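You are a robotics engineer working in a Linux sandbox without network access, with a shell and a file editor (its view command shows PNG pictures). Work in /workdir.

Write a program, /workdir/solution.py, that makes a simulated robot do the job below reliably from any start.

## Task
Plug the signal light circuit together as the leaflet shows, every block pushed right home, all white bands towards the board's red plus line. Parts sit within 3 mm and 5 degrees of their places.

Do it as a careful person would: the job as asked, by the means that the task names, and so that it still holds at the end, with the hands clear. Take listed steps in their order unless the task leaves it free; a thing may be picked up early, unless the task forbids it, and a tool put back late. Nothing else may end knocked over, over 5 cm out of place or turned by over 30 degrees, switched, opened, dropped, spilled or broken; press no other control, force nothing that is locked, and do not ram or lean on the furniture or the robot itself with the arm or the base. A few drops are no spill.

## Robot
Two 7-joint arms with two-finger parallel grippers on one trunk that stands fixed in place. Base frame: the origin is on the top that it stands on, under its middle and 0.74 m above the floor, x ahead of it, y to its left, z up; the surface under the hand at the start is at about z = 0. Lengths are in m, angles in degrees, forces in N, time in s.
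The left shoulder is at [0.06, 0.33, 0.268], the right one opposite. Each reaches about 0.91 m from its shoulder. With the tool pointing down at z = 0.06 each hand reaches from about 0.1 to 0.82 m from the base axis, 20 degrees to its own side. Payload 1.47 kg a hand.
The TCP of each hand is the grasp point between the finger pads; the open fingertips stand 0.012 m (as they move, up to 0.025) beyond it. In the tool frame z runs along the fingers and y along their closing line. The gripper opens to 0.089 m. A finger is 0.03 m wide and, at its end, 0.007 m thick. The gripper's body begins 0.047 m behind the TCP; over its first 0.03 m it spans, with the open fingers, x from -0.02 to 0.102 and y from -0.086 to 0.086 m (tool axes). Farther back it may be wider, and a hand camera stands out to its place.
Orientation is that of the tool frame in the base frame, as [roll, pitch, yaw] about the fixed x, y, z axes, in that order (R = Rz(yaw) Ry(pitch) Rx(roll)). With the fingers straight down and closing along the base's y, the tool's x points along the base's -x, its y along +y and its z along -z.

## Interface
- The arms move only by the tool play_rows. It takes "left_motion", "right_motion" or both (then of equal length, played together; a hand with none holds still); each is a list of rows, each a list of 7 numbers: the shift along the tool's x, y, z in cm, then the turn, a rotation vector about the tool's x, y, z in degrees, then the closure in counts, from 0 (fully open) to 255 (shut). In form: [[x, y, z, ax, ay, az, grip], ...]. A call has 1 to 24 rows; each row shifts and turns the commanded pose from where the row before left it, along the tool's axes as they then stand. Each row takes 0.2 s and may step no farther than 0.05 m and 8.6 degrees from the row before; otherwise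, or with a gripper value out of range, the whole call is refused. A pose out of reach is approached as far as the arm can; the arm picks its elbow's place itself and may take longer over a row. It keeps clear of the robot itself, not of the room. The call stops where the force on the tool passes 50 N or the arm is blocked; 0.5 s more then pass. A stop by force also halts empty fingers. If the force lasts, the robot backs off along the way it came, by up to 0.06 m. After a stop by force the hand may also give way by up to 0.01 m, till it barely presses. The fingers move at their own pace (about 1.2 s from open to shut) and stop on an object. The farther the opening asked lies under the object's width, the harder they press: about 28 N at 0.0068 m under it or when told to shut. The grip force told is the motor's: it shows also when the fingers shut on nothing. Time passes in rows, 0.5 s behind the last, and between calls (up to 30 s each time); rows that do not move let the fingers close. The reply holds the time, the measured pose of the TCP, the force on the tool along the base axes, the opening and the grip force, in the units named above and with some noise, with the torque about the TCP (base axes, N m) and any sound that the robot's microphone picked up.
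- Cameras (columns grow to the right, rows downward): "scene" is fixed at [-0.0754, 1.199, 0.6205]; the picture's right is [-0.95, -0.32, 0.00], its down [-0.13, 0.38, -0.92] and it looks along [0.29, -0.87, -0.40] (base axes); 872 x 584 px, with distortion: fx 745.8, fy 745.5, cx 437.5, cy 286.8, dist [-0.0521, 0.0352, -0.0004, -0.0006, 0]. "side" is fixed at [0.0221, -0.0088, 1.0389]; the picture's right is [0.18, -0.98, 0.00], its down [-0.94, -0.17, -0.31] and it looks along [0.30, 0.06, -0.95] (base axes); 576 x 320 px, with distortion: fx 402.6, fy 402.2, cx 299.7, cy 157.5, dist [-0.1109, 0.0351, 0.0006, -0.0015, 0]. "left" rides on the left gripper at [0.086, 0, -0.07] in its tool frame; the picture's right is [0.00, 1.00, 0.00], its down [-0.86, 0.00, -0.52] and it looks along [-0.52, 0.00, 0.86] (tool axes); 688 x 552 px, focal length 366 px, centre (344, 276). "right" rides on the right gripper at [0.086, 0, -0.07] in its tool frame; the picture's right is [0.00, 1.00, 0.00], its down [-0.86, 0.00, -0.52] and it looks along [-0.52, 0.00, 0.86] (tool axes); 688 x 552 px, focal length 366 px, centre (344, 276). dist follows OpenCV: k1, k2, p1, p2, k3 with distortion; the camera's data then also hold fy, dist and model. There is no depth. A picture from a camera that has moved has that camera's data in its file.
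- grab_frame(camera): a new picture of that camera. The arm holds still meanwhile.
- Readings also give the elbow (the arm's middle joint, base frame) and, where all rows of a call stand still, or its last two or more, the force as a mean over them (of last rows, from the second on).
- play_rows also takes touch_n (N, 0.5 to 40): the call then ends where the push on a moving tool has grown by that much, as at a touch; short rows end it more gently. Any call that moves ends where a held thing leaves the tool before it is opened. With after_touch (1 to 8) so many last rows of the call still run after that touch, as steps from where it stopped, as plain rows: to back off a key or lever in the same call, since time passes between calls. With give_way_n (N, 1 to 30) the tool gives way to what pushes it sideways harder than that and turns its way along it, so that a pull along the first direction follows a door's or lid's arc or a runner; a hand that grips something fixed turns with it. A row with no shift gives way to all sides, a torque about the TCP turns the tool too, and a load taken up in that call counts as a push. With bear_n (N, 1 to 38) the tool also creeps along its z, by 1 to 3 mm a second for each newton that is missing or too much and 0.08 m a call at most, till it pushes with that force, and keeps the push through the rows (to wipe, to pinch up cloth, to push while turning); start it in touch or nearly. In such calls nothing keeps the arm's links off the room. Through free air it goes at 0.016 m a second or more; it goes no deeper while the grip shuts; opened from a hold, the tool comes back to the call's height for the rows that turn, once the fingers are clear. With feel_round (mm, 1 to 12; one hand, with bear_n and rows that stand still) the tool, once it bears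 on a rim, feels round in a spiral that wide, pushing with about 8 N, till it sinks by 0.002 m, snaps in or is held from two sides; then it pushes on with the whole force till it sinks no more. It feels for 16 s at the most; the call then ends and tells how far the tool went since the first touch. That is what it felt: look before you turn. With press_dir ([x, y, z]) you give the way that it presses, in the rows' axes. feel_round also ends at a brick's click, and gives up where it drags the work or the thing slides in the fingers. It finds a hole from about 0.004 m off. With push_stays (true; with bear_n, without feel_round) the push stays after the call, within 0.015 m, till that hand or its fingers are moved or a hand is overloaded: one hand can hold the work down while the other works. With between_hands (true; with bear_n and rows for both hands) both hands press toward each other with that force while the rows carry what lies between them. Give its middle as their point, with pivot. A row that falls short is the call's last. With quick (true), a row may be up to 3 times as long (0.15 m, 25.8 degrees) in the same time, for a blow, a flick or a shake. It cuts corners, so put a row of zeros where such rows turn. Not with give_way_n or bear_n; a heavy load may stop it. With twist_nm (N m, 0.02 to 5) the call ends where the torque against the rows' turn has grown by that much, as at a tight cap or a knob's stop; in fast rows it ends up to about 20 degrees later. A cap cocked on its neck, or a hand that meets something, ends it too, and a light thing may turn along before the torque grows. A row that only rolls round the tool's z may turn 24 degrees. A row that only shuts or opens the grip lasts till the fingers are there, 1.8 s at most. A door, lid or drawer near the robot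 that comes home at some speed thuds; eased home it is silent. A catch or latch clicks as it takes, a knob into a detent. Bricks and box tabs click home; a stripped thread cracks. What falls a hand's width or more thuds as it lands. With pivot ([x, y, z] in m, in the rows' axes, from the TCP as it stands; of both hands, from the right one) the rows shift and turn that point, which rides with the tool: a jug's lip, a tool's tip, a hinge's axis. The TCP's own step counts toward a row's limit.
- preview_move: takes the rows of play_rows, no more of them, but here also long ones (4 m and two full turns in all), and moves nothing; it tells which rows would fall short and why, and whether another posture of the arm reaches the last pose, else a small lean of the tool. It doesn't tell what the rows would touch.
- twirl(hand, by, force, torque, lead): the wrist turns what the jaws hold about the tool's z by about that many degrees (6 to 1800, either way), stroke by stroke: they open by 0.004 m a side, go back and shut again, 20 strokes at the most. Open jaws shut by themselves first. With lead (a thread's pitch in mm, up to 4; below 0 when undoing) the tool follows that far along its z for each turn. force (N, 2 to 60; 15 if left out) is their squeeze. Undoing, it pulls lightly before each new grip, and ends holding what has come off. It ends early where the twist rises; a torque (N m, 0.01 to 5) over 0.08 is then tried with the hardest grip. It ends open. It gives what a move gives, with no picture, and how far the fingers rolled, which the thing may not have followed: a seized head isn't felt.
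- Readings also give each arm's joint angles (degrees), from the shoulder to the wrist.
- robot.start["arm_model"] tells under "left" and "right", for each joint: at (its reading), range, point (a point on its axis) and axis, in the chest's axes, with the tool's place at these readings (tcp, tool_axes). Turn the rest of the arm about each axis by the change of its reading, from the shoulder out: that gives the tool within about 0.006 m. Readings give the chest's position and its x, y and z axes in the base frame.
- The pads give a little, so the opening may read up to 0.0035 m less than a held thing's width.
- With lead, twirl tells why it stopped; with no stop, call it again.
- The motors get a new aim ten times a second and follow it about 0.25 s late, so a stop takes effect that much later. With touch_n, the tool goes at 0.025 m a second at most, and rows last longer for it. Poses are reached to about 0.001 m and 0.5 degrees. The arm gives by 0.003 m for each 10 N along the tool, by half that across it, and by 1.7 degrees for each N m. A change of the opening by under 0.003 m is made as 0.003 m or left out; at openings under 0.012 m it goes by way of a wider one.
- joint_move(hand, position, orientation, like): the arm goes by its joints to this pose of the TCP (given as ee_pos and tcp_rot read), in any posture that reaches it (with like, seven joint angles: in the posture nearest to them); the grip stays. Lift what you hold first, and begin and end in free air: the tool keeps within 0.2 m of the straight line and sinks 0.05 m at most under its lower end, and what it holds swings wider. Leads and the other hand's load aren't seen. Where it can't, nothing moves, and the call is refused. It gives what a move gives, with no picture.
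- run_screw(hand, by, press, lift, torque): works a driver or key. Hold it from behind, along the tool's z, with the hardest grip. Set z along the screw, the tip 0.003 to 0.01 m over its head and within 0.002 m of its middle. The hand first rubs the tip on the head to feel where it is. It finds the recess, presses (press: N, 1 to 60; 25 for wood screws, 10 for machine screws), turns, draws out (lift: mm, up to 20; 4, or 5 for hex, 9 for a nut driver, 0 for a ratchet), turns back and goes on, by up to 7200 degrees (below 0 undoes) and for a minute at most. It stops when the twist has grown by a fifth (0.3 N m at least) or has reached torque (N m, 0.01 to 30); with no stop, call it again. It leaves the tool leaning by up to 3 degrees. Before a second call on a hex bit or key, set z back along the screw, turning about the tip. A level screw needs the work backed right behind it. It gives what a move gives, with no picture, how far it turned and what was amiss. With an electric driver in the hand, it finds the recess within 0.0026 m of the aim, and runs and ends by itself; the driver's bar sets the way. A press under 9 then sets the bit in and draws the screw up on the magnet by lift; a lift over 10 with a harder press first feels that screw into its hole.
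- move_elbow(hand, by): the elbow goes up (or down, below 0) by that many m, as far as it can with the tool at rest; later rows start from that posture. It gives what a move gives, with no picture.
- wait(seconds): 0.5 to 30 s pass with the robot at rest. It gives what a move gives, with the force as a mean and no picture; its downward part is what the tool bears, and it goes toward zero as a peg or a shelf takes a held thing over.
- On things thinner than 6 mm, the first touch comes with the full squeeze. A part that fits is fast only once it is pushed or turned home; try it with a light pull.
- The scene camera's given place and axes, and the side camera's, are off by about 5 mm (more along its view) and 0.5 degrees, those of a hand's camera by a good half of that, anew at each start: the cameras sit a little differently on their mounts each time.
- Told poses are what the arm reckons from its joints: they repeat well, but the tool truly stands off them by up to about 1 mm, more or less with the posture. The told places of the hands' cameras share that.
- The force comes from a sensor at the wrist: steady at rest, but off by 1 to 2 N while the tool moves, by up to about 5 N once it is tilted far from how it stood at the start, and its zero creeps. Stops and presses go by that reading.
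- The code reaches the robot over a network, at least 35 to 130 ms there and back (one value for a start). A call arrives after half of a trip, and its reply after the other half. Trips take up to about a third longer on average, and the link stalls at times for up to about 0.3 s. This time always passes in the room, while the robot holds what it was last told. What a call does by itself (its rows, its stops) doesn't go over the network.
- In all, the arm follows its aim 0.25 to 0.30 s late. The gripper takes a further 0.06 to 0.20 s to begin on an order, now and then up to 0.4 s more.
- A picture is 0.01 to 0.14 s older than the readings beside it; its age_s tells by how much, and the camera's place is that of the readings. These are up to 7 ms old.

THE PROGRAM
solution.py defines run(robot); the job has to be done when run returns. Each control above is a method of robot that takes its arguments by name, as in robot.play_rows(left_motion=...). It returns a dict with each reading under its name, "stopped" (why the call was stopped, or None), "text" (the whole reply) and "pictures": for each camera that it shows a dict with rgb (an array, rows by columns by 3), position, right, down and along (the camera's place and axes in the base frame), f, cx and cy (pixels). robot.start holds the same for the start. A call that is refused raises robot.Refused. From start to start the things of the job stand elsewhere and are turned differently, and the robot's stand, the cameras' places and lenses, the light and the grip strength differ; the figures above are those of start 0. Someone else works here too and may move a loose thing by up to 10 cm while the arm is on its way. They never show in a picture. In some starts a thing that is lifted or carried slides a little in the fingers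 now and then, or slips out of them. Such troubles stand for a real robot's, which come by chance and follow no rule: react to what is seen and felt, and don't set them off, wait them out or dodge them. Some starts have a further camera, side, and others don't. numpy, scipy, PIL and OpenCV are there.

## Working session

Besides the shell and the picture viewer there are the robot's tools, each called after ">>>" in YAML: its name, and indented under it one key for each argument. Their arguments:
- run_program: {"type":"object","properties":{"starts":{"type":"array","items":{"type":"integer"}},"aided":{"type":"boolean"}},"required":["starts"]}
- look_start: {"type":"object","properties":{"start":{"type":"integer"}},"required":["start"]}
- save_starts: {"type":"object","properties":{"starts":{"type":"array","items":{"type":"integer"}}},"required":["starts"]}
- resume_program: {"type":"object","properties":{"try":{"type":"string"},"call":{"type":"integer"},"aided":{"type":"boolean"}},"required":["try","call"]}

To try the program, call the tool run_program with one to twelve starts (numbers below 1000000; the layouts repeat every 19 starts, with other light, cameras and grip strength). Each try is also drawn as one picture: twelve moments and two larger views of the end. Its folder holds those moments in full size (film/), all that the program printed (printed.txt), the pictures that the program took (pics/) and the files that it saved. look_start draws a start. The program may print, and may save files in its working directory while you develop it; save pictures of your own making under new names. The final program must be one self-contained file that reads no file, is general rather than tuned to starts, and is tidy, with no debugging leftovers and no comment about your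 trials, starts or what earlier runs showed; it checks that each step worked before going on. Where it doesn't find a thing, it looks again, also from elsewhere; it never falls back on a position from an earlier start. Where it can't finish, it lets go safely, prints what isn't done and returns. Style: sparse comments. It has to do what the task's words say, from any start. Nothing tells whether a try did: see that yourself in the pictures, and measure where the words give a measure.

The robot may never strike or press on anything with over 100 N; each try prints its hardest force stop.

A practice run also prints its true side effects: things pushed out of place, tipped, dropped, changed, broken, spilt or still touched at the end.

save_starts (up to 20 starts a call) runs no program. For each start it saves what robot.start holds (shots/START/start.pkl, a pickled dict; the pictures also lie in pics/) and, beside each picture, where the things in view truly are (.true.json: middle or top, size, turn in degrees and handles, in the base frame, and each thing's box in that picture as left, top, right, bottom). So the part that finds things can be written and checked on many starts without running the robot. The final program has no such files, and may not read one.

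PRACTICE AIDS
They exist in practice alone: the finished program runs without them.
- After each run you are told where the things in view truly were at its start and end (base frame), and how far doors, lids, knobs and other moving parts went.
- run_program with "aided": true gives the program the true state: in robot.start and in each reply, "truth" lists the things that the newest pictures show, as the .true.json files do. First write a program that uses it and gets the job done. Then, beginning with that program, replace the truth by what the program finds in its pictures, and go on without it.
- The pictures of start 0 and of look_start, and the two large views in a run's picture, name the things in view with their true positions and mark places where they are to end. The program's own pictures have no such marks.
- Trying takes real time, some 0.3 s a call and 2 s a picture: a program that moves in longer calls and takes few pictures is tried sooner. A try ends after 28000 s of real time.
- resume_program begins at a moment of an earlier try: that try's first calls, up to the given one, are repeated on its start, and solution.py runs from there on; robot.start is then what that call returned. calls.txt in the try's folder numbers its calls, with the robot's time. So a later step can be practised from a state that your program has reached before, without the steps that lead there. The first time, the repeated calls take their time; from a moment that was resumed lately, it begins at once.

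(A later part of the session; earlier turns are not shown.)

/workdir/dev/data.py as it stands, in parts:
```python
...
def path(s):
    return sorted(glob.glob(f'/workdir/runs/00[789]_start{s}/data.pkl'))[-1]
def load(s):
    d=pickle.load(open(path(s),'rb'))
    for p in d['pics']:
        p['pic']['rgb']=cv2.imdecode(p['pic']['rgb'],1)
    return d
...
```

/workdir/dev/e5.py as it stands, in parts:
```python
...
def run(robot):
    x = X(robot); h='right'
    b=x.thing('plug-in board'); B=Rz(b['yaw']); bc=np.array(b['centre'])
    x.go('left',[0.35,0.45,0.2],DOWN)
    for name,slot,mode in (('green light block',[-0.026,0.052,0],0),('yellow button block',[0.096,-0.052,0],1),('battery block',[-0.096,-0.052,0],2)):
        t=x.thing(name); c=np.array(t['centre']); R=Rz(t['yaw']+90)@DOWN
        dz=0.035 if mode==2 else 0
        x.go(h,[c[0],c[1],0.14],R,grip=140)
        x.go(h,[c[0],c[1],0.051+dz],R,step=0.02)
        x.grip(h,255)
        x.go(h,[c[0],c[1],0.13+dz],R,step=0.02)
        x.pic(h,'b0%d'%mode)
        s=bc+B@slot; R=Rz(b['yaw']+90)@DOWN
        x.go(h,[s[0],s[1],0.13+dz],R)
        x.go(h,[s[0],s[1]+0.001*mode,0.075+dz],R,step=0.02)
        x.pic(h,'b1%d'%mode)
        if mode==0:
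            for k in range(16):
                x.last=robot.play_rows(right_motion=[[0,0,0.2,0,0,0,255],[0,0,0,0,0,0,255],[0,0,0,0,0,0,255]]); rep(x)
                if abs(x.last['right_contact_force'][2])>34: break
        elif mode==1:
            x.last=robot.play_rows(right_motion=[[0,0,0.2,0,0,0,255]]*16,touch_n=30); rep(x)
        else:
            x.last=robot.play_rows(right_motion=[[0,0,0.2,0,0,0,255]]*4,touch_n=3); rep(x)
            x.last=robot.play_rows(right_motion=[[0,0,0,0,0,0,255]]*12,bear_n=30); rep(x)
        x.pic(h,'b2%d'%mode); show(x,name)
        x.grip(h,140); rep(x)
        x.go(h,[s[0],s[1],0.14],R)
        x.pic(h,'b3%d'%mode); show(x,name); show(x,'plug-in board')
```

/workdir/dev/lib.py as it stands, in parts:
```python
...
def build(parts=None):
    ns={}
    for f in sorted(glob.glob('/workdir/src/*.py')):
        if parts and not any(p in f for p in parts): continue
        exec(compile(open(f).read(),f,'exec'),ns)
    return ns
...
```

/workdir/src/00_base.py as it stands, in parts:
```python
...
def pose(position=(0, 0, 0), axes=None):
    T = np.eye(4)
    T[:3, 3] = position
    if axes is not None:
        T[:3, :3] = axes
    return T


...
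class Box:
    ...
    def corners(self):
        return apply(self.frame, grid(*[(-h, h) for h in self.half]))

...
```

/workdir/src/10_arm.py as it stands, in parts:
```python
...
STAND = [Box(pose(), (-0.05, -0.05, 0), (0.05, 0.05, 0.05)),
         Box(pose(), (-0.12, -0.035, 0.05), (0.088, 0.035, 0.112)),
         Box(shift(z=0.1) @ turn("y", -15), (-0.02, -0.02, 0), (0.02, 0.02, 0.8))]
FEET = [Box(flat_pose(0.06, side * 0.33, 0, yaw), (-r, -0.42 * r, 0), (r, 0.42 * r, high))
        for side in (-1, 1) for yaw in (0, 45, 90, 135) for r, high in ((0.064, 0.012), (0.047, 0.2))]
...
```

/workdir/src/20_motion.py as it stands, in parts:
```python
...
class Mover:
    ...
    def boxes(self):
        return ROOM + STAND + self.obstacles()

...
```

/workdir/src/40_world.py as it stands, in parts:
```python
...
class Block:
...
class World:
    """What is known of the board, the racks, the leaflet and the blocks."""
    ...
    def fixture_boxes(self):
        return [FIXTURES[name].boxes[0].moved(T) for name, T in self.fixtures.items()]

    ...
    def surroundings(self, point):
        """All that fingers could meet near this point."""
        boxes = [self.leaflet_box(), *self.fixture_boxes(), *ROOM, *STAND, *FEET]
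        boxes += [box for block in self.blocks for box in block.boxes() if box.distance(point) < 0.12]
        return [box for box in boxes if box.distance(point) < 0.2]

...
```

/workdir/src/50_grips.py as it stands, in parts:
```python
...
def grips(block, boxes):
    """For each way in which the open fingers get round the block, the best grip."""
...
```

```bash
cd /workdir && cat src/35_view.py src/40_world.py
```

```text
# ---------------------------------------------------------------- seeing

def colour_table():
    """For each 6-bit RGB value, how well it fits each colour."""
    rgb = (grid(*[np.arange(64) * 4 + 2] * 3)[None] / 255).astype(np.float32)
    hue, saturation, value = cv2.cvtColor(rgb, cv2.COLOR_RGB2HSV)[0].T
    saturation, value = saturation * value / (value + 0.02), 255 * value
    table = []
    for (h0, h1, fade), *ranges in COLOURS.values():
        fit = np.clip(1 - (np.abs((hue - (h0 + h1) / 2 + 180) % 360 - 180) - (h1 - h0) / 2) / fade, 0, 1)
        for level, (low, high, fade) in zip((saturation, value), ranges):
            fit *= np.clip(1 - np.maximum(low - level, level - high) / fade, 0, 1)
        table.append(fit)
    return np.array(table, np.float32)


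COLOUR_TABLE = colour_table()


def blocked(points, eye, low, high):
    """Which points a box hides from the eye; all in the box's axes."""
    ray = 1 / (eye - points + 1e-9)
    a, b = (low - points) * ray, (high - points) * ray
    enter, leave = np.minimum(a, b).max(-1), np.maximum(a, b).min(-1)
    return (leave > np.maximum(enter, 0)) & (enter < 1)


class View:
    """A picture of a hand's camera, as maps of colour fit, colour evidence and edge evidence."""

    def __init__(self, picture, arm, screens=()):
        self.arm, self.screens = arm, list(screens)
        self.told, self.opening = arm.pose @ arm.mount, arm.width
        self.f, self.centre = float(picture["f"]), np.array([picture["cx"], picture["cy"]], np.float32) - 0.5
        self.picture = picture["rgb"]
        self.develop()

    def develop(self):
        rgb = cv2.GaussianBlur((self.picture * self.arm.gains).clip(0, 255).astype(np.uint8), (0, 0), 0.6)
        self.grey = rgb[..., 1].copy()
        self.height, self.width = self.grey.shape
        self.open = self.past_fingers()
        r, g, b = (rgb.astype(np.int32) >> 2).transpose(2, 0, 1)
        fits = COLOUR_TABLE[:, r * 4096 + g * 64 + b] * self.open
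        around = (int(self.f * 0.08 / max(self.told[2, 3] - 0.02, 0.1)),) * 2
        share = cv2.blur(self.open, around) + 1e-3
        maps = [fit - 0.4 - 0.6 * cv2.blur(fit, around) / share for fit in fits]
        light = np.log(cv2.GaussianBlur(rgb.astype(np.float32), (0, 0), 0.6) + 25)
        dx, dy = (cv2.Sobel(light, -1, *way, scale=1 / 8) for way in ((1, 0), (0, 1)))
        xx, xy, yy = (cv2.transform(product, np.full((1, 3), 1 / 3)) for product in (dx * dx, dx * dy, dy * dy))
        for angle in np.arange(EDGE_WAYS) * math.pi / EDGE_WAYS:
            c, s = math.cos(angle), math.sin(angle)
            along, across = c * c * xx + 2 * c * s * xy + s * s * yy, s * s * xx - 2 * c * s * xy + c * c * yy
            strength = np.sqrt(np.maximum(across - 2 * along, 0))
            maps.append(1.25 * strength / (strength + 0.035) - 0.25)
        self.fits = (255 * fits).astype(np.uint8)
        self.maps = (127.5 * np.array(maps) * self.open + 128).clip(0, 255).astype(np.uint8)

    @property
    def pose(self):
        return self.told @ self.arm.camera_error

    def past_fingers(self):
        mask = np.zeros((self.height, self.width), np.uint8)
        mask[2:-22, 2:-2] = 1
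        eye = inverse(self.arm.mount @ self.arm.camera_error)
        for box in gripper_boxes(self.opening)[:10]:
            points = apply(eye, box.skin(0.01))
            corners = self.pixels(points[points[:, 2] > 0.02])
            if len(corners):
                hull = cv2.convexHull(corners.astype(np.int32))
                cv2.fillConvexPoly(mask, hull, 0)
                cv2.polylines(mask, [hull], True, 0, 5)
        return mask.astype(np.float32)

    def pixels(self, seen):
        return seen[..., :2] * (self.f / np.maximum(seen[..., 2:], 1e-3)) + self.centre

    def project(self, points):
        return self.pixels(apply(inverse(self.pose), points))

    def ray(self, pixel):
        return self.pose[:3, :3] @ np.r_[(pixel - self.centre) / self.f, 1]

    def sample(self, stack, pixels, channel=0):
        u = pixels[..., 0].clip(0, self.width - 1)
        v = pixels[..., 1].clip(0, self.height - 1) + self.height * channel
        u, v = (np.atleast_2d(a).astype(np.float32) for a in (u, v))
        return cv2.remap(stack.reshape(-1, self.width), u, v, cv2.INTER_LINEAR).reshape(pixels.shape[:-1])

    def shows(self, points, screens=()):
        """Which of these points the picture shows, past the fingers and the boxes."""
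        seen = self.sample(self.open, self.project(points)) > 0.9
        for box in [*self.screens, *screens]:
            local = inverse(box.frame)
            seen &= ~blocked(apply(local, points), apply(local, self.pose[None, :3, 3]), MM - box.half, box.half - MM)
        return seen

    def sight(self, shape, poses, pick=slice(None)):
        """For each pose, the weight of the shape's points in the picture and the map to read for them."""
        relative = (inverse(self.pose) @ poses).astype(np.float32)
        eye = inverse(relative)[:, None, :3, 3]
        points, ways, edge = shape.points[pick], shape.ways[pick], shape.edge[pick]
        back = eye - points
        facing = (back * ways).sum(-1) / np.sqrt((back * back).sum(-1))
        weight = shape.sizes[pick] * np.where(edge, np.sqrt(np.maximum(1 - facing ** 2, 0)), np.maximum(facing, 0))
        for low, high in shape.cores[:2]:
            weight *= ~blocked(points, eye, low.astype(np.float32), high.astype(np.float32))
        run = self.pixels(apply(relative, points + MM * ways)) - self.pixels(apply(relative, points))
        way = np.round(np.arctan2(run[..., 1], run[..., 0]) * EDGE_WAYS / math.pi).astype(int) % EDGE_WAYS
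        return weight, np.where(edge, len(COLOURS) + way, shape.channel[pick])

    def evidence(self, points, poses, channel):
        pixels = self.pixels(apply((inverse(self.pose) @ poses).astype(np.float32), points))
        return (self.sample(self.maps, pixels, channel).astype(np.float32) - 128) / 127.5

    def clear_of(self, board, mark, screens):
        return self.shows(apply(board, patch(mark, 0.006, 0.006).reshape(-1, 3)), screens).all()

    def landmarks(self, board, reach, screens=()):
        """The board's printed marks that are found within reach of their places, and their pixels."""
        found = []
        for mark, template in zip(LANDMARKS, PRINTS):
            area = apply(board, patch(mark, 0.0068 + reach, PRINT_STEP))
            if not self.clear_of(board, mark, screens):
                continue
            match = cv2.matchTemplate(-self.sample(self.grey, self.project(area)).astype(np.float32),
                                      template, cv2.TM_CCOEFF_NORMED)
            _, best, _, (u, v) = cv2.minMaxLoc(match)
            if best > 0.75 and 0 < min(u, v) and max(u, v) < len(match) - 1:
                peak = [k + (a - c) / (2 * (a - 2 * b + c) - 1e-9)
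                        for k, (a, b, c) in ((u, match[v, u - 1:u + 2]), (v, match[v - 1:v + 2, u]))]
                place = np.r_[mark + (np.array(peak) - (len(match) - 1) / 2) * PRINT_STEP, 0]
                found.append((*mark, 0, *self.project(apply(board, place[None]))[0]))
        return np.array(found).reshape(-1, 5)


ON_TABLE = np.array([1, 1, 0, 0, 0, 1])


def exposed(shape, view, T, screens):
    weight, channel = (a[0] for a in view.sight(shape, T[None]))
    whole = weight.sum()
    keep = np.flatnonzero(weight > 0)
    keep = keep[view.shows(apply(T, shape.points[keep]), screens)]
    return keep, weight[keep], channel[keep], whole


def refine(shape, views, T, spread, axes=None, screens=(), rounds=6, count=120):
    """The pose near T that fits the pictures best. The spread, in mm and degrees, is 0 for what stays."""
    random = np.random.default_rng(1)
    pivot = pose(apply(T, shape.middle[None])[0], axes)
    scale = np.asarray(spread) * np.repeat([MM, math.pi / 180], 3)
    mean, width = np.zeros(6), np.eye(6)
    for k in range(rounds):
        if k % 3 == 0:
            seen = [(view, *exposed(shape, view, pivot @ twist(mean * scale) @ inverse(pivot) @ T, screens))
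                    for view in views]
        steps = mean + np.vstack([np.zeros(6), random.normal(size=(count, 6)) @ width])
        poses = pivot @ twist(steps * scale) @ inverse(pivot) @ T
        scores = -2.0 * (steps ** 2 * (scale > 0)).sum(1)
        for view, keep, weight, channel, _ in seen:
            if len(keep):
                scores += view.evidence(shape.points[keep], poses, channel) @ weight
        best = steps[np.argsort(-scores)[:count // 10]]
        mean = np.average(best, 0, np.linspace(1, 0.2, len(best)))
        width = np.linalg.cholesky(np.cov(best.T) + 0.15 * width.T @ width + 1e-6 * np.eye(6)).T
    return pivot @ twist(mean * scale) @ inverse(pivot) @ T


class Match:
    """How well a shape at a pose agrees with pictures."""

    def __init__(self, shape, views, T, screens=()):
        self.pose, self.score, self.shown = T, 0.0, 0.0
        sums, weights = np.zeros((2, len(shape.boxes) + 1))
        for view in views:
            keep, weight, channel, whole = exposed(shape, view, T, screens)
            if not len(keep):
                continue
            evidence = view.evidence(shape.points[keep], T[None], channel)[0]
            fit = view.sample(view.fits, view.project(apply(T, shape.points[keep])), shape.channel[keep].clip(0)) / 255
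            group = np.where(shape.edge[keep], len(shape.boxes), shape.part[keep])
            sums += np.bincount(group, weight * np.where(shape.edge[keep], evidence, fit), len(sums))
            weights += np.bincount(group, weight, len(sums))
            self.score += float(evidence @ weight)
            self.shown += weight.sum() / whole
        self.body, self.edges = sums[[0, -1]] / (weights[[0, -1]] + 1e-6)
        self.mark = (sums[shape.mark] + 8) / (weights[shape.mark] + 16)
        self.rate = self.score / (weights.sum() + 1e-6)

    @property
    def likely(self):
        return self.shown > 0.5 and self.edges > 0.24 and self.body > 0.4 and self.mark > 0.25

    @property
    def sure(self):
        return self.likely and self.edges > 0.36 and self.body > 0.65 and self.mark > 0.38


# ---------------------------------------------------------------- where things are

MAP_STEP = 0.003
MAP = patch((0.3, 0), 0.6, MAP_STEP)[:, 100:-95]
# A block at rest: upright, on either side or on either end.
RESTS = np.array([flat_pose(0, 0, z, yaw) @ turn(axis, angle) for yaw in range(0, 360, 15) for axis, angle, z in
                  (("x", 0, 0), ("y", 90, 0.0105), ("y", -90, 0.0105), ("x", 90, 0.018), ("x", -90, 0.018))])


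def mosaic(views, colour, height):
    """How well each place of the map, at this height, fits the colour: from -1 to 1, 0 where unseen."""
    total, count = np.zeros((2,) + MAP.shape[:2], np.float32)
    for view in views:
        pixels = view.project(MAP + (0, 0, height))
        seen = view.sample(view.open, pixels)
        total += seen * (view.sample(view.fits, pixels, CHANNEL[colour]) / 127.5 - 1)
        count += seen
    return total / np.maximum(count, 1)


def find_slab(field, half, height, yaws, rim=0.018):
    """The pose of the rectangle in which the field is high, with a low rim round it."""
    best = (-np.inf, None)
    for yaw in yaws:
        local = np.abs(patch((0, 0), math.hypot(*half) + rim, MAP_STEP) @ turn("z", yaw)[:3, :3])
        out = np.maximum(local[..., 0] - half[0], local[..., 1] - half[1])
        _, score, _, (u, v) = cv2.minMaxLoc(cv2.filter2D(field, -1, (2.0 * (out < 0) - (out < rim)).astype(np.float32),
                                                         borderType=cv2.BORDER_CONSTANT))
        best = max(best, (score, flat_pose(*MAP[v, u, :2], height, yaw)), key=lambda b: b[0])
    return best[1]


def over(T, half, points, margin=0.0):
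    return (np.abs(apply(inverse(T), points)[..., :2]) < half[:2] + margin).all(-1)


def showing(views, point):
    """The pictures that show the point, nearest first."""
    around = point + grid(*[(-0.008, 0.008)] * 3)
    return sorted((view for view in views if view.shows(around).any()),
                  key=lambda view: np.linalg.norm(view.pose[:3, 3] - point) + 0.3 * (1 - view.shows(around).mean()))


class Block:
    def __init__(self, kind, T):
        self.kind, self.shape, self.pose = kind, BLOCKS[kind], T
        self.slot = None

    @property
    def middle(self):
        return apply(self.pose, self.shape.middle[None])[0]

    def boxes(self):
        return [box.moved(self.pose) for box in self.shape.boxes]

    def balls(self, T):
        return np.array([[*(T @ box.frame)[:3, 3], np.linalg.norm(box.half) * 0.9] for box in self.shape.boxes])


class World:
    """What is known of the board, the racks, the leaflet and the blocks."""

    def __init__(self):
        self.fixtures, self.leaflet, self.blocks = {}, None, []

    @property
    def board(self):
        return self.fixtures["board"]

    def fixture_boxes(self):
        return [FIXTURES[name].boxes[0].moved(T) for name, T in self.fixtures.items()]

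    def leaflet_box(self):
        return Box(self.leaflet @ turn("y", 30), (-0.003, -0.22, 0), (0.1, 0.22, 0.31))

    def obstacles(self):
        if self.leaflet is None:
            return [Box(shift(0.40) @ turn("y", 30), (0, -1, 0), (0.2, 1, 0.31))]
        return [self.leaflet_box(), *self.fixture_boxes(), *(b.shape.bounds.moved(b.pose) for b in self.blocks)]

    def surroundings(self, point):
        """All that fingers could meet near this point."""
        boxes = [self.leaflet_box(), *self.fixture_boxes(), *ROOM, *STAND, *FEET]
        boxes += [box for block in self.blocks for box in block.boxes() if box.distance(point) < 0.12]
        return [box for box in boxes if box.distance(point) < 0.2]

    def move_board(self, T):
        for block in self.blocks:
            if block.slot is not None:
                block.pose = T @ inverse(self.board) @ block.pose
        self.fixtures["board"] = T

    def track_board(self, view, screens=()):
        """Set the board's pose by one near picture. Returns whether the board is about where it was."""
        screens = [*screens, *(box for block in self.blocks for box in block.boxes()[:2])]
        expected = sum(view.clear_of(self.board, mark, screens) for mark in LANDMARKS)
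        marks, begin = view.landmarks(self.board, 0.005, screens), self.board
        if len(marks) < 0.4 * expected - 1:
            return False

        def moved(x):
            return begin @ flat_pose(x[0] * MM, x[1] * MM, 0, x[2])

        def misses(x):
            return np.r_[x * (0.7, 0.7, 3), (view.project(apply(moved(x), marks[:, :3])) - marks[:, 3:]).ravel()]

        if len(marks) >= 2:
            self.move_board(moved(least_squares(misses, np.zeros(3), loss="soft_l1").x))
        return True

    def screens(self, but=None):
        return self.fixture_boxes() + [box for block in self.blocks if block is not but for box in block.boxes()[:2]]

    def find_board(self, views):
        shape = FIXTURES["board"]
        field = mosaic(views, "white", BOARD_TOP)
        T = find_slab(field, shape.boxes[0].half[:2], BOARD_TOP, range(0, 180, 3))
        T = refine(shape, views, T, (5, 5, 0, 0, 0, 2))
        line = grid(np.linspace(-0.125, 0.095, 60), np.linspace(0.072, 0.087, 10), [0])

        def red_line(T):
            return sum(view.sample(view.fits, view.project(apply(T, line)), CHANNEL["red"]).mean() for view in views)

        T = max(T, T @ turn("z", 180), key=red_line)
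        if sum(len(view.landmarks(T, 0.007)) for view in views) < 8:
            return False
        self.move_board(T)
        return True

    def find_racks(self, views):
        for colour in ("black", "navy"):
            shape = FIXTURES[colour]
            T = find_slab(mosaic(views, colour, RACK_TOP), shape.boxes[0].half[:2], RACK_TOP, range(0, 180, 4))
            self.fixtures[colour] = refine(shape, views, T, (4, 4, 0, 0, 0, 2))

    def find_leaflet(self, views):
        field = mosaic(views, "paper", 0)
        for name, T in self.fixtures.items():
            field[over(T, FIXTURES[name].boxes[0].half, MAP, 0.012)] = -0.3
        field[MAP[..., 0] < 0.33] = -1
        self.leaflet = find_slab(field, (0.05, 0.21), 0, range(-30, 31, 2), 0.025) @ shift(-0.05)

    def calibrate(self, views):
        """Fit the board's pose and the true mounts of the cameras to the board's printed marks."""
        arms = list({view.arm.name: view.arm for view in views}.values())
        spread = np.array([0.003, 0.003, 0.006, 0.006, 0.006, 0.006])
        begin = self.board

        def assume(x):
            self.fixtures["board"] = begin @ flat_pose(x[0] * MM, x[1] * MM, 0, x[2])
            for arm, error in zip(arms, x[3:].reshape(-1, 6)):
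                arm.camera_error = twist(error * spread)

        def misses(x):
            assume(x)
            return np.concatenate([x[3:], *[(view.project(apply(self.board, marks[:, :3])) - marks[:, 3:]).ravel()
                                            for view, marks in found]])

        x = np.zeros(3 + 6 * len(arms))
        for reach in (0.008, 0.003):
            found = [(view, view.landmarks(self.board, reach, self.screens())) for view in views]
            x = least_squares(misses, x, loss="soft_l1").x
            assume(x)
        blank = apply(self.board, grid((-0.061, 0.005, 0.066), np.linspace(-0.07, 0.07, 15), [0]))
        for arm in arms:
            greys = np.vstack([view.picture[tuple(view.project(blank[view.shows(blank)]).astype(int).T[::-1])]
                               for view in views if view.arm is arm])
            grey = np.median(greys[greys.max(1) < 240], 0)
            arm.gains = grey.mean() / grey
        for view in views:
            view.develop()
        return misses(x)[6*len(arms):]

    def supports(self):
        return [(None, None)] + [(T, FIXTURES[name].boxes[0].half) for name, T in self.fixtures.items()]

    def missing(self, kind):
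        return KINDS.count(kind) - sum(block.kind == kind for block in self.blocks)

    def in_reach(self, point):
        return (0 < point[0] < 0.62 and abs(point[1]) < 0.55 and math.hypot(point[0] - 0.06, abs(point[1]) - 0.33) > 0.07
                and self.leaflet_box().distance(point * (1, 1, 0) + (0, 0, 0.002)) > 0)

    def rest_poses(self, shape, view, pixel):
        """Poses at rest in which the block's mark would show at this pixel."""
        marks = apply(RESTS, shape.mark_middle[None])[:, 0]
        eye, ray, found = view.pose[:3, 3], view.ray(pixel), []
        for top, half in self.supports():
            lift = np.where(RESTS[:, 2, 2] > 0.5, 0.018, 0) if top is None else top[2, 3]
            placed = RESTS.copy()
            placed[:, :3, 3] += eye + np.outer((marks[:, 2] + lift - eye[2]) / ray[2], ray) - marks
            middles = apply(placed, shape.middle[None])[:, 0]
            if top is None:
                borne = ~np.any([over(*support, middles, -0.004) for support in self.supports()[1:]], 0)
            else:
                borne = over(top, half, middles)
            found += list(placed[borne])
        return np.array(found)

    def spots(self, shape, views):
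        """Pictures and pixels at which the mark of such a block may show, best first."""
        found, channel = [], CHANNEL[shape.mark_colour]
        for view in views:
            size = view.f * 0.55 * np.median(shape.boxes[shape.mark].half) / (view.pose[2, 3] - 0.02)
            inner, outer = (cv2.blur(cv2.blur(view.fits[channel], (k, k)), (k, k)).astype(np.float32)
                            for k in (int(2.5 * size) | 1, int(9 * size) | 1))
            field = cv2.GaussianBlur(inner - 1.3 * outer, (0, 0), 1.5)
            v, u = np.nonzero((field == cv2.dilate(field, np.ones((int(5 * size) | 1,) * 2))) & (field > 30))
            found += [(field[y, x], view, np.array([x, y], float)) for x, y in zip(u, v)]
        return [(view, pixel) for _, view, pixel in sorted(found, key=lambda f: -f[0]) if view.ray(pixel)[2] < -0.3]

    def best_rest(self, shape, views, poses):
        """The best fit that can be reached from these poses by sliding and turning on the level."""
        screens, pick = self.screens(), slice(None, None, 3)
        nudges = np.array([shift(*d) for d in 0.5 * np.median(shape.boxes[shape.mark].half) * grid((-1, 0, 1), (-1, 0, 1))])
        poses, scores = nudges[:, None] @ poses, 0
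        for view in views:
            weight, channel = view.sight(shape, poses[4], pick)
            scores += np.array([(weight * view.evidence(shape.points[pick], row, channel)).sum(1) for row in poses])
        starts = [poses[scores[:, k].argmax(), k] for k in np.argsort(-scores.max(0))[:5]]
        if max(Match(shape, views, T, screens).edges for T in starts[:3]) < 0.08:
            return None
        matches = [Match(shape, views, refine(shape, views, T, (2, 2, 0, 0, 0, 6), None, screens, 3, 60), screens)
                   for T in starts]
        T = max(matches, key=lambda m: m.score).pose
        return self.settle(shape, views, T, screens)

    def settle(self, shape, views, T, screens):
        """Fit a loose block, and let it lean where several pictures agree that it does."""
        level = Match(shape, views, refine(shape, views, T, (1.5, 1.5, 0, 0, 0, 4), None, screens), screens)
        if level.shown < 1.5 or level.edges < 0.15:
            return level
        free = Match(shape, views, refine(shape, views, level.pose, (2, 2, 2.5, 6, 6, 3), None, screens, 9), screens)
        hooked = T[2, 2] > 0.7 and T[2, 3] < RACK_TOP - MM
        return free if hooked or free.score > level.score * 1.15 and gap(free.pose, level.pose)[1] > 5 else level

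    def racked(self, kind, views):
        shape, screens = BLOCKS[kind], self.screens()
        for rack, (x, y) in itertools.product(("black", "navy"), RACK_SLOTS):
            T = self.fixtures[rack] @ shift(x, y)
            near = showing(views, T[:3, 3] + (0, 0, 0.02))[:4]
            match = max((Match(shape, near, T @ turn("z", flip), screens) for flip in (0, 180)[:1 + banded(kind)]),
                        key=lambda m: m.score)
            if match.mark > 0.25 and match.body > 0.4:
                yield Match(shape, near, refine(shape, near, match.pose, (1, 1, 0, 0, 0, 0), None, screens, 4), screens)

    def loose(self, kind, views):
        shape, wanted = BLOCKS[kind], self.missing(kind)
        taken, tries = [box for block in self.blocks for box in block.boxes()[:2]], 0
        for view, pixel in self.spots(shape, views):
            ray = view.ray(pixel)
            line = view.pose[:3, 3] + np.outer((np.linspace(0.01, 0.05, 9) - view.pose[2, 3]) / ray[2], ray)
            if not self.in_reach(line[0]) or any(box.distance(line).min() < 0.002 for box in taken):
                continue
            poses = self.rest_poses(shape, view, pixel)
            near = [view] + [other for other in showing(views, line[2]) if other is not view][:3]
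            match, tries = self.best_rest(shape, near, poses) if len(poses) else None, tries + 1
            if match and match.likely:
                yield match
                if match.sure:
                    taken += Block(kind, match.pose).boxes()[:2]
                    wanted -= 1
            if wanted == 0 or tries > 20:
                return

    def find_blocks(self, views):
        """Add the blocks that are not known and that these pictures show."""
        for search in (self.racked, self.loose):
            found = [(match, kind) for kind in BLOCKS if self.missing(kind) for match in search(kind, views)]
            for match, kind in sorted(found, key=lambda f: -f[0].rate):
                block = Block(kind, match.pose)
                block.match = match
                if (match.likely and self.missing(kind)
                        and all(np.linalg.norm(other.middle - block.middle) > 0.017 for other in self.blocks)):
                    block.racked = search == self.racked
                    self.blocks.append(block)
```

```bash
cd /workdir && cat src/50_grips.py dev/lib.py dev/t_plan.py
```

```text
# ---------------------------------------------------------------- choosing how to take a block

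# The tool's pose is in the block's frame. A block is held to "plug" it in, to "pass" it on or to "shift" it.
Grip = namedtuple("Grip", "cost use tool width opening")
USE_COST = {"plug": 0.0, "pass": 1.5, "shift": 4.0}


def contact(shape, axis):
    """The width of a block along this axis, and the points of its middle plane behind which pads can bear."""
    body = shape.boxes[0]
    if axis == 2:
        level = shape.bounds.frame[2, 3]
        return 2 * shape.bounds.half[2], np.array([(x, y, level) for x in (-0.002, 0.002) for y in (-0.0115, 0.0115)])
    spans = [[0] if a == axis else np.linspace(-h, h, 9) * 0.9 for a, h in enumerate(body.half)]
    return 2 * body.half[axis], grid(*spans) + shape.middle


def face_grip(shape, flip):
    """The plain grip from above, on the two broad faces."""
    return Grip(0.0, "plug", shift(z=0.004 + tip_depth(0.021)) @ turn("z", 90 + flip) @ TOOL_DOWN, 0.021, 0.033)


def grips(block, boxes):
    """For each way in which the open fingers get round the block, the best grip."""
    up, found = block.pose[2, :3], []
    for axis, angle, flip in itertools.product(range(3), range(0, 360, 15), (1, -1)):
        across = flip * np.eye(3)[axis]
        along = np.roll([0, math.cos(math.radians(angle)), math.sin(math.radians(angle))], axis)
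        lean = math.degrees(math.acos(np.clip(-along @ up, -1, 1)))
        if lean > 50 or abs(up[axis]) > 0.6:
            continue
        axes = np.array([np.cross(across, along), across, along]).T
        width, points = contact(block.shape, axis)
        ends = points.mean(0) + grid(np.arange(-15, 16, 3), [0], (13, 10, 7, 5, 2, -1, -4)) * MM @ axes.T
        on_pad = (points - ends[:, None]) @ axes
        share = ((np.abs(on_pad[..., 0]) < 0.0145) & (on_pad[..., 2] < -0.0005)).mean(1)
        cost = 1 - share + 0.3 * (lean / 30) ** 2 + 15 * np.abs(on_pad[..., 0].mean(1))
        usable = share > (0.99 if axis == 2 else 0.22)
        if axis == 0:
            use, cost = "plug", cost + 3 * (1 + along[2])
            usable &= (along[2] < -0.7) & (ends[:, 2] - 0.015 * abs(axes[2, 0]) > 0.0035)
        elif axis == 1 and axes[2, 0] < 0 and -0.3 < along[2] < 0.55 and abs(along[0]) > 0.8:
            use = "pass"
        else:
            use = "shift"
        tools = np.array([pose(end - along * tip_depth(width), axes) for end in ends])[usable]
        options = []
        for margin, extra in ((0.006, 0), (0.004, 0.05), (0.0025, 0.3)) if len(tools) else ():
            opening = min(width + 2 * margin, FULL_WIDTH)
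            room = np.minimum(*(gripper_gap(block.pose @ tools, w, boxes) for w in (opening, width + 0.005)))
            total = np.where(room > 0.0014, cost[usable] + extra + 200 * np.maximum(0, 0.0024 - room), np.inf)
            options.append(Grip(total.min() + USE_COST[use], use, tools[total.argmin()], width, opening))
        found += sorted((grip for grip in options if np.isfinite(grip.cost)), key=lambda grip: grip.cost)[:1]
    return sorted(found, key=lambda grip: grip.cost)


def raised(tool, load=None):
    """The pose straight above, at which the fingers and what they hold can travel."""
    balls = gripper_balls(0.03) if load is None else np.vstack([gripper_balls(0.03), load])
    return shift(z=max(0.02, TRAVEL_HEIGHT - (apply(tool, balls[:, :3])[:, 2] - balls[:, 3]).min())) @ tool


def cheapest(options):
    return min((option for option in options if option), key=lambda option: option[0], default=None)


class Planner:
    def __init__(self, mover, world):
        self.mover, self.world = mover, world

    def way_in(self, arm, block, grip, T=None):
        """The way from above to the grip on the block."""
        tool = (block.pose if T is None else T) @ grip.tool
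        near = tool @ shift(z=-0.03)
        return self.mover.reach(arm, [raised(near), near, tool], grip.opening)

    def way_down(self, arm, block, tool, width, places):
        """The way down that puts the block at the easiest of these places, and that place."""
        load, options = block.balls(inverse(tool)), []
        for T in places:
            boxes = [box for box in self.world.surroundings(T[:3, 3]) if block not in self.world.blocks
                     or not any(np.allclose(box.frame, own.frame) for own in block.boxes())]
            if gripper_gap((T @ tool)[None], width + 0.008, boxes)[0] > 0.0005:
                way = self.mover.reach(arm, [raised(T @ tool, load), T @ tool], width, load)
                options.append(way and (way.cost, way, T))
        return cheapest(options)

    def seats(self, block, slot):
        return [self.world.board @ flat_pose(*slot, 0, flip) for flip in ((0,) if banded(block.kind) else (0, 180))]

    def pick(self, blocks, slot, uses=tuple(USE_COST)):
        """The cheapest of all ways to take one of these blocks: cost, arm, block, grip and way."""
        options = [(block, grip) for block in blocks for grip in grips(block, self.world.surroundings(block.middle))
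                   if grip.use in uses]
        best = None
        for block, grip in sorted(options, key=lambda option: option[1].cost):
            for arm in self.mover.arms.values():
                if best and grip.cost > best[0]:
                    return best
                way = self.way_in(arm, block, grip)
                if way and grip.use == "plug":
                    then = self.way_down(arm, block, grip.tool, grip.width, self.seats(block, slot))
                elif way and grip.use == "shift":
                    then = self.free_spot(arm, block, grip.tool, grip.width, block.pose)
                else:
                    then = (0.0,)
                if way and then:
                    best = cheapest([best, (grip.cost + way.cost + then[0], arm, block, grip, way)])
        return best

    def free_spot(self, arm, block, tool, width, T):
        """Where to lay a block that is now at T, so that it can be taken by its ends."""
        others = [box for box in self.world.obstacles() + STAND + FEET if box.distance(T[:3, 3]) > 0.003
                  or box.half.max() > 0.05]
        upright = abs(tool[0, 1]) > 0.7
        rests = RESTS[np.abs(RESTS[:, 2, 2 if upright else 0]) > 0.9]
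        rests = rests[(rests @ tool)[:, 2, 2] < -0.6]
        spots = grid(np.arange(0.15, 0.43, 0.02), np.arange(-0.36, 0.37, 0.02), [0.01])
        room = np.min([box.distance(spots) for box in others], 0)
        spots = spots[room > 0.042]
        places = np.array([shift(x, y) @ rest for x, y, _ in spots for rest in rests]).reshape(-1, 4, 4)
        if not len(places):
            return None
        low = apply(places, block.shape.bounds.corners())[..., 2].min(1)
        low = np.minimum(low, apply(places @ tool, gripper_boxes(width)[0].corners())[..., 2].min(1) - 0.002)
        places[:, 2, 3] -= low
        places = places[box_gaps(places, [block.shape.bounds], others)[:, 0] > 0.022]
        turned = np.linalg.norm(places[:, :3, :3] - T[:3, :3], axis=(1, 2))
        effort = 5 * np.linalg.norm(places[:, :3, 3] - T[:3, 3], axis=1) + 0.1 * turned + 3 * np.abs(places[:, 1, 3])
        for place in places[np.argsort(effort)][:90:3]:
            down = self.way_down(arm, block, tool, width, [place])
            if down and (upright or self.passable(block, place)):
                return down
        return None

    def passable(self, block, T):
        side = np.sign(T[2, 0])
        axes = np.array([(0, 0, -1), (0, -side, 0), (-side, 0, 0)]).T
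        grip = Grip(0.0, "pass", pose(block.shape.middle + (side * 0.017, 0, 0), axes), 0.036, 0.048)
        return (gripper_gap((T @ grip.tool)[None], grip.opening, [self.world.leaflet_box(), *STAND, *FEET])[0] > 0.01
                and any(self.way_in(arm, block, grip, T) for arm in self.mover.arms.values()))

    def meeting(self, giver, slot):
        """Where the hands meet in a V: cost, the giver's way, the taker's way and its grip."""
        taker, block, side = self.mover.other(giver), giver.block, SIDE[giver.name]
        tool = inverse(giver.hold)
        takes = [face_grip(block.shape, flip) for flip in (0, 180)]
        later = [self.way_down(taker, block, grip.tool, grip.width, self.seats(block, slot)) for grip in takes]
        for x, z, tilt, yaw in ((0.32, 0.22, 45, 0), (0.30, 0.24, 30, 0), (0.28, 0.26, 45, 25), (0.28, 0.26, 45, -25)):
            T = flat_pose(x, 0, z, yaw) @ turn("x", side * tilt) @ turn("z", -90 * side * np.sign(tool[0, 2]))
            give, options = self.mover.reach(giver, [T @ tool, T @ tool @ shift(z=-0.07)], 0.046), []
            for grip, then in zip(takes, later):
                poses = [T @ grip.tool @ shift(z=-back) for back in (block.shape.top + 0.03, 0.03, 0)]
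                take = give and then and self.mover.reach(taker, poses, grip.opening)
                options.append(take and (take.cost + then[0], give, take, grip))
            if cheapest(options):
                return cheapest(options)
        return None
import glob,pickle,numpy as np,sys,json
def build(parts=None):
    ns={}
    for f in sorted(glob.glob('/workdir/src/*.py')):
        if parts and not any(p in f for p in parts): continue
        exec(compile(open(f).read(),f,'exec'),ns)
    return ns
class Fake:
    """kinematic stand-in"""
    class Refused(Exception): pass
    def __init__(s,start,ns=None):
        s.start=pickle.load(open(f'/workdir/shots/{start}/start.pkl','rb'))
        s.start['truth']=json.load(open(f'/workdir/shots/{start}/pics/000_scene.true.json'))['things']
        s.ns=ns; s.log=[]; s.t=0
        if ns: s.arms={h:ns['Arm'](h,s.start) for h in ('left','right')}
    def reply(s,text=''):
        from scipy.spatial.transform import Rotation as R
        r=dict(stopped=None,text=text,time=s.t)
        for h,a in s.arms.items():
            r[h+'_ee_pos']=a.pose[:3,3]; r[h+'_tcp_rot']=R.from_matrix(a.pose[:3,:3]).as_euler('xyz',degrees=True)
            r[h+'_joint angles']=np.degrees(a.q); r[h+'_contact_force']=np.zeros(3); r[h+'_gripper_width']=a.width
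        return r
    def joint_move(s,hand,position,orientation,like):
        from scipy.spatial.transform import Rotation as R
        a=s.arms[hand]; s.t+=1.5+np.abs(np.radians(like)-a.q).max()*0.8; a.q=np.radians(like); a.pose=s.ns['pose'](position,R.from_euler('xyz',orientation,degrees=True).as_matrix())
        s.log.append((hand,'joint',np.round(like))); return s.reply()
    def play_rows(s,left_motion=None,right_motion=None,**o):
        text=''
        for h,rows in (('left',left_motion),('right',right_motion)):
            if rows is None: continue
            a=s.arms[h]
            for r in rows:
                a.pose=a.pose@s.ns['twist'](np.r_[np.array(r[:3])/100,np.radians(r[3:6])])
                Q,ok=a.solve(a.pose,a.q[None]); a.q=Q[0]; a.width=max(0.021,0.0893-0.000352*r[6])
                if not ok[0]: text='short'
            s.t+=0.5+0.2*len(rows); s.log.append((h,'rows',len(rows)))
        return s.reply(text)
    def grab_frame(s,camera): return dict(pictures={camera:dict(rgb=np.zeros((4,4,3),np.uint8))},truth=s.start['truth'])
class StubArm:
    def __init__(s,name): s.name=name; s.camera_error=np.eye(4); s.gains=np.ones(3); s.width=0.0887
def views_of(ns,d,arms=None):
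    arms=arms or {h:StubArm(h) for h in ('left','right')}
    vs=[]
    for p in d['pics']:
        a=arms[p['hand']]; a.width=p['width']; a.pose=p['pose']; a.mount=ns['CAMERA_MOUNT']; v=ns['View'](p['pic'],a); v.rgb=p['pic']['rgb']; v.tag=p['tag']; vs.append(v)
    return arms,vs
def draw(ns,im,view,shape,T,col=(0,255,255),sc=1,off=(0,0)):
    import cv2
    keep,w,ch,_=ns['exposed'](shape,view,T,())
    keep=keep[shape.edge[keep]|(shape.part[keep]==shape.mark)&(shape.mark>0)]
    uv=(view.project(ns['apply'](T,shape.points[keep]))-off+0.5)*sc-0.5
    for u,v in uv: cv2.circle(im,(int(u*8),int(v*8)),4,col,-1,cv2.LINE_AA,3)

def calibrated(ns,s):
    import data,os
    d=data.load(s); f=f'/tmp/calib{s}.pkl'; w=ns['World']()
    if not os.path.exists(f):
        arms,vs=views_of(ns,d); sv=[v for v in vs if v.tag=='survey']
        w.find_board(sv); w.calibrate(vs); w.find_racks(sv); w.find_leaflet(sv)
        pickle.dump((arms,w.fixtures,w.leaflet),open(f,'wb'))
    arms,w.fixtures,w.leaflet=pickle.load(open(f,'rb'))
    arms,vs=views_of(ns,d,arms)
    return d,w,arms,vs
def centre_of(ns,kind,T):
    top={'battery':64,'link':30}.get(kind,36 if 'light' in kind else 29)
    return ns['apply'](T,np.array([[0,0,(top-15)/2000]]))[0]
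import sys,time; sys.path.insert(0,'/workdir/dev')
from lib import *
np.set_printoptions(linewidth=200,precision=3,suppress=True)
ns=build(); globals().update(ns)
for s in map(int,sys.argv[1:]):
    w=World(); _,w.fixtures,w.leaflet=pickle.load(open(f'/tmp/calib{s}.pkl','rb'))
    w.blocks=[Block(k,T) for k,T,r in pickle.load(open(f'/workdir/dev/blocks{s}.pkl','rb'))]
    m=Mover(Fake(s),w.obstacles); P=Planner(m,w); out=[]; t0=time.time()
    for kind,*slot in CIRCUIT:
        bs=[b for b in w.blocks if b.kind==kind and b.slot is None]
        r=P.pick(bs,slot)
        if r is None: out.append(f'!!NONE {kind} {bs[0].middle} grips {[(g.use,round(g.cost,1)) for g in grips(bs[0],w.surroundings(bs[0].middle))][:6]}'); b=bs[0]
        else:
            c,arm,b,g,way=r; lean=np.degrees(np.arccos(-way.poses[-1][2,2]))
            txt=f"{g.use[:2]}{'xyz'[np.abs(g.tool[:3,1]).argmax()] if g.use=='shift' else ''}{arm.name[0].upper()}{c-USE_COST[g.use]:.1f}"+(f'/{lean:.0f}°' if lean>5 else '')
            if g.use=='pass':
                w.blocks.remove(b); arm.block,arm.hold=b,inverse(g.tool); mt=P.meeting(arm,slot); arm.block=None; w.blocks.append(b)
                txt+=' NOMEET' if mt is None else f'+{mt[0]:.1f}'
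            out.append(txt)
        b.slot=slot; b.pose=w.board@shift(*slot)
    print(s,'%.0fs'%(time.time()-t0),' '.join(out),flush=True)
```

```bash
cd /workdir && cat dev/data.py dev/e6.py dev/e7.py; cat > dev/t_tight.py <<'EOF'
import sys,time; sys.path.insert(0,'/workdir/dev')
from lib import *
import cv2
np.set_printoptions(linewidth=200,precision=3,suppress=True)
ns=build(); globals().update(ns)
cases=[(0,'link'),(2,'fuse'),(4,'red light'),(4,'red button'),(5,'green light'),(6,'red button'),(9,'yellow button'),(11,'resistor'),(18,'yellow button'),(7,'resistor'),(1,'link'),(8,'link'),(4,'green button'),(1,'fuse')]
tiles=[]
for s,kind in cases:
    w=World(); _,w.fixtures,w.leaflet=pickle.load(open(f'/tmp/calib{s}.pkl','rb'))
    L=pickle.load(open(f'/workdir/dev/blocks{s}.pkl','rb'))
    w.blocks=[Block(k,T) for k,T,r in L]
    bs=[b for b,l in zip(w.blocks,L) if b.kind==kind and not l[2]]
    b=max(bs,key=lambda b:min([g.cost for g in grips(b,w.surroundings(b.middle))]+[99]))
    im=np.full((300,300,3),255,np.uint8); c=b.middle
    def px(p): return np.c_[150-(p[:,1]-c[1])*1500,150-(p[:,0]-c[0])*1500].astype(np.int32)
    for box,col in [(x,(200,200,200)) for x in w.fixture_boxes()]+[(x,(150,150,220)) for x in FEET+STAND[:1]]+[(x,(255,150,0) if o is not b else (0,0,255)) for o in w.blocks for x in o.boxes()]:
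        h=cv2.convexHull(px(box.corners())); cv2.fillConvexPoly(im,h,col); cv2.polylines(im,[h],True,(0,0,0),1)
    cv2.putText(im,f'{s} {kind} z{c[2]*1000:.0f} up{b.pose[2,:3].round(1)}',(2,14),0,0.42,(0,100,0),1)
    cv2.putText(im,f'{c[:2].round(3)}',(2,292),0,0.42,(0,100,0),1)
    cv2.rectangle(im,(0,0),(299,299),(0,0,0))
    tiles.append(im)
while len(tiles)%5: tiles.append(tiles[0]*0)
cv2.imwrite('/tmp/tight.png',np.vstack([np.hstack(tiles[i:i+5]) for i in range(0,len(tiles),5)]))
EOF
OMP_NUM_THREADS=1 python3 dev/t_tight.py
```

```text
import pickle,glob,cv2,numpy as np
def path(s):
    return sorted(glob.glob(f'/workdir/runs/00[789]_start{s}/data.pkl'))[-1]
def load(s):
    d=pickle.load(open(path(s),'rb'))
    for p in d['pics']:
        p['pic']['rgb']=cv2.imdecode(p['pic']['rgb'],1)
    return d
def montage(ims,cols):
    h=max(i.shape[0] for i in ims); w=max(i.shape[1] for i in ims)
    rows=(len(ims)+cols-1)//cols
    M=np.zeros((h*rows,w*cols,3),np.uint8)
    for k,i in enumerate(ims): M[(k//cols)*h:(k//cols)*h+i.shape[0],(k%cols)*w:(k%cols)*w+i.shape[1]]=i
    return M
def save(f,rgb): cv2.imwrite(f,np.ascontiguousarray(rgb[...,::-1]))

import pickle, time
def run(robot):
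    t0=time.time()
    obst=[Box(pose(),(0.05,-0.5,0),(0.55,0.55,0.09)),Box(shift(0.40)@turn('y',30),(0,-1,0),(0.2,1,0.31))]
    m=Mover(robot,lambda:obst)
    pics=[]
    def snap(arm,tag):
        r=robot.grab_frame(camera=arm.name)
        p=dict(r['pictures'][arm.name]); p['rgb']=cv2.imencode('.png',p['rgb'])[1]
        pics.append(dict(tag=tag,hand=arm.name,pic=p,pose=arm.pose,aim=arm.aim,q=arm.q,width=arm.width,truth=r.get('truth')))
    def visit(arm,g):
        Q,_=m.postures(arm,g,m.boxes())
        try:
            m.visit(arm,g)
            pass
            return True
        except Trouble as e: print('TROUBLE',arm.name,g[:3,3],e,m.text[-200:])
    for arm in m.arms.values():
        g=arm.aim.copy(); g[0,3]=min(g[0,3]-0.03,0.33); g[2,3]=min(g[2,3]-0.01,0.25)
        m.slide(arm,g,0.04)
    for arm in m.arms.values():
        s=SIDE[arm.name]
        for x,y in ((0.19,0.10),(0.19,0.31),(0.35,0.33),(0.35,0.10)):
            R=turn('y',15)@TOOL_DOWN
            g=shift(x,s*y,0.31)@R@shift(*-CAMERA_MOUNT[:3,3])
            if visit(arm,g): snap(arm,'survey')
    T={t['name']:t for t in robot.start['truth']}
    b=T['plug-in board']; l=T['signal circuit leaflet']
    obst[1]=Box(flat_pose(l['centre'][0],l['centre'][1],0,l['yaw']+90)@shift(-0.0965)@turn('y',30),(0,-0.21,0),(0.1,0.21,0.31))
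    for arm in m.arms.values():
        for yaw in (60,180,-60):
            g=flat_pose(b['centre'][0],b['centre'][1],0.145,yaw)@TOOL_DOWN@shift(-0.02)
            if visit(arm,g): snap(arm,'calib')
    pickle.dump(dict(pics=pics,truth=robot.start['truth']),open('data.pkl','wb'))

import pickle, time
def run(robot):
    T={t['name']:t for t in robot.start['truth']}
    l=T['signal circuit leaflet']
    obst=[Box(flat_pose(l['centre'][0],l['centre'][1],0,l['yaw']+90)@shift(-0.0965)@turn('y',30),(0,-0.21,0),(0.1,0.21,0.31)),
          Box(pose(),(0.22,-0.4,0),(0.5,0.4,0.06))]
    m=Mover(robot,lambda:obst)
    pics=[]
    def snap(arm,tag,cam=None):
        r=robot.grab_frame(camera=cam or arm.name)
        p=dict(r['pictures'][cam or arm.name]); cv2.imwrite(f'{tag}.png',p['rgb'][...,::-1]); p['rgb']=cv2.imencode('.png',p['rgb'])[1]
        pics.append(dict(tag=tag,hand=arm.name,pic=p,pose=arm.pose,aim=arm.aim,q=arm.q,width=arm.width,truth=r.get('truth')))
        pickle.dump(dict(pics=pics,truth=robot.start['truth']),open('data.pkl','wb'))
    for arm in m.arms.values():
        g=arm.aim.copy(); g[0,3]=min(g[0,3]-0.03,0.33); g[2,3]=min(g[2,3]-0.01,0.25)
        m.slide(arm,g,0.04)
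    zb=np.array([-0.07,0.9975,0]); xb=np.array([0,0,1.]); yb=np.cross(zb,xb)
    B=pose(np.array([0.147,-0.221,0.0105])-0.007*zb,np.array([xb,yb,zb]).T)
    END=pose((0.017,0,-0.002),np.array([[0,0,-1],[0,-1,0],[-1,0,0.]]).T)
    print(np.linalg.det(END[:3,:3]))
    giver,taker=m.arms['left'],m.arms['right']
    g=B@END
    m.set_width(giver,0.046)
    m.visit(giver,g@shift(z=-0.06)); snap(giver,'hover')
    m.slide(giver,g,0.02); snap(giver,'down')
    m.set_width(giver,0); print('giver width',giver.width)
    m.slide(giver,g@shift(z=-0.10)); snap(giver,'held')
    best=[]
    for tilt in (0,20,45):
      for x in (0.26,0.32):
        for f in (0,180):
          s=SIDE[giver.name]
          H=shift(x,0,0.22)@turn('x',s*tilt)@turn('z',90*s)
          FACE=shift(z=0.029)@turn('z',90+f)@TOOL_DOWN
          Qg,cg=m.postures(giver,H@END,m.boxes(),width=0.036)
          Qt,ct=m.postures(taker,H@FACE,m.boxes(),width=0.036)
          print(tilt,x,f,cg[:1].round(2),ct[:1].round(2),np.degrees(Qg[:1]).round(),np.degrees(Qt[:1]).round())
          if len(Qg) and len(Qt): best.append((cg[0]+ct[0],H,FACE,Qg[0],Qt[0]))
    c,H,FACE,qg,qt=min(best,key=lambda b:b[0])
    m.visit(giver,H@END,qg)
    m.set_width(taker,0.036)
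    pre=H@FACE@shift(z=-0.07)
    q=taker.solve(pre,qt[None])[0][0]
    print(m.travel(taker,pre,q)); snap(taker,'pre'); snap(giver,'pre_g'); snap(giver,'scene','scene')
    for d in (0.045,0.025,0.01,0):
        ok=m.slide(taker,H@FACE@shift(z=-d),0.01,touch_n=8)
        print(d,ok,gap(taker.pose,H@FACE@shift(z=-d)),taker.force,giver.force,m.text[-150:] if not ok else '')
        snap(taker,f'in{int(d*1000)}')
    m.set_width(taker,0); print('taker',taker.width,taker.force,giver.force); snap(giver,'both_g'); snap(giver,'scene2','scene')
    m.set_width(giver,0.046)
    ok=m.slide(giver,giver.aim@shift(z=-0.07),0.02); print(ok,taker.width,m.text[-150:] if not ok else '')
    snap(taker,'taken');snap(giver,'taken_g')
    for t in pics[-1]['truth']:
        if 'resistor' in t['name']: print(t)
    print(H.round(3))Traceback (most recent call last):
  File "/workdir/dev/t_tight.py", line 13, in <module>
    b=max(bs,key=lambda b:min([g.cost for g in grips(b,w.surroundings(b.middle))]+[99]))
ValueError: max() iterable argument is empty
```

View /tmp/tight.png

```text
The path /tmp/tight.png does not exist. Please provide a valid path.
```

```bash
cd /workdir && sed -i 's/ if b.kind==kind and not l\[2\]\]/ if b.kind==kind]/' dev/t_tight.py && OMP_NUM_THREADS=1 python3 dev/t_tight.py
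```

```text
(no output)
```

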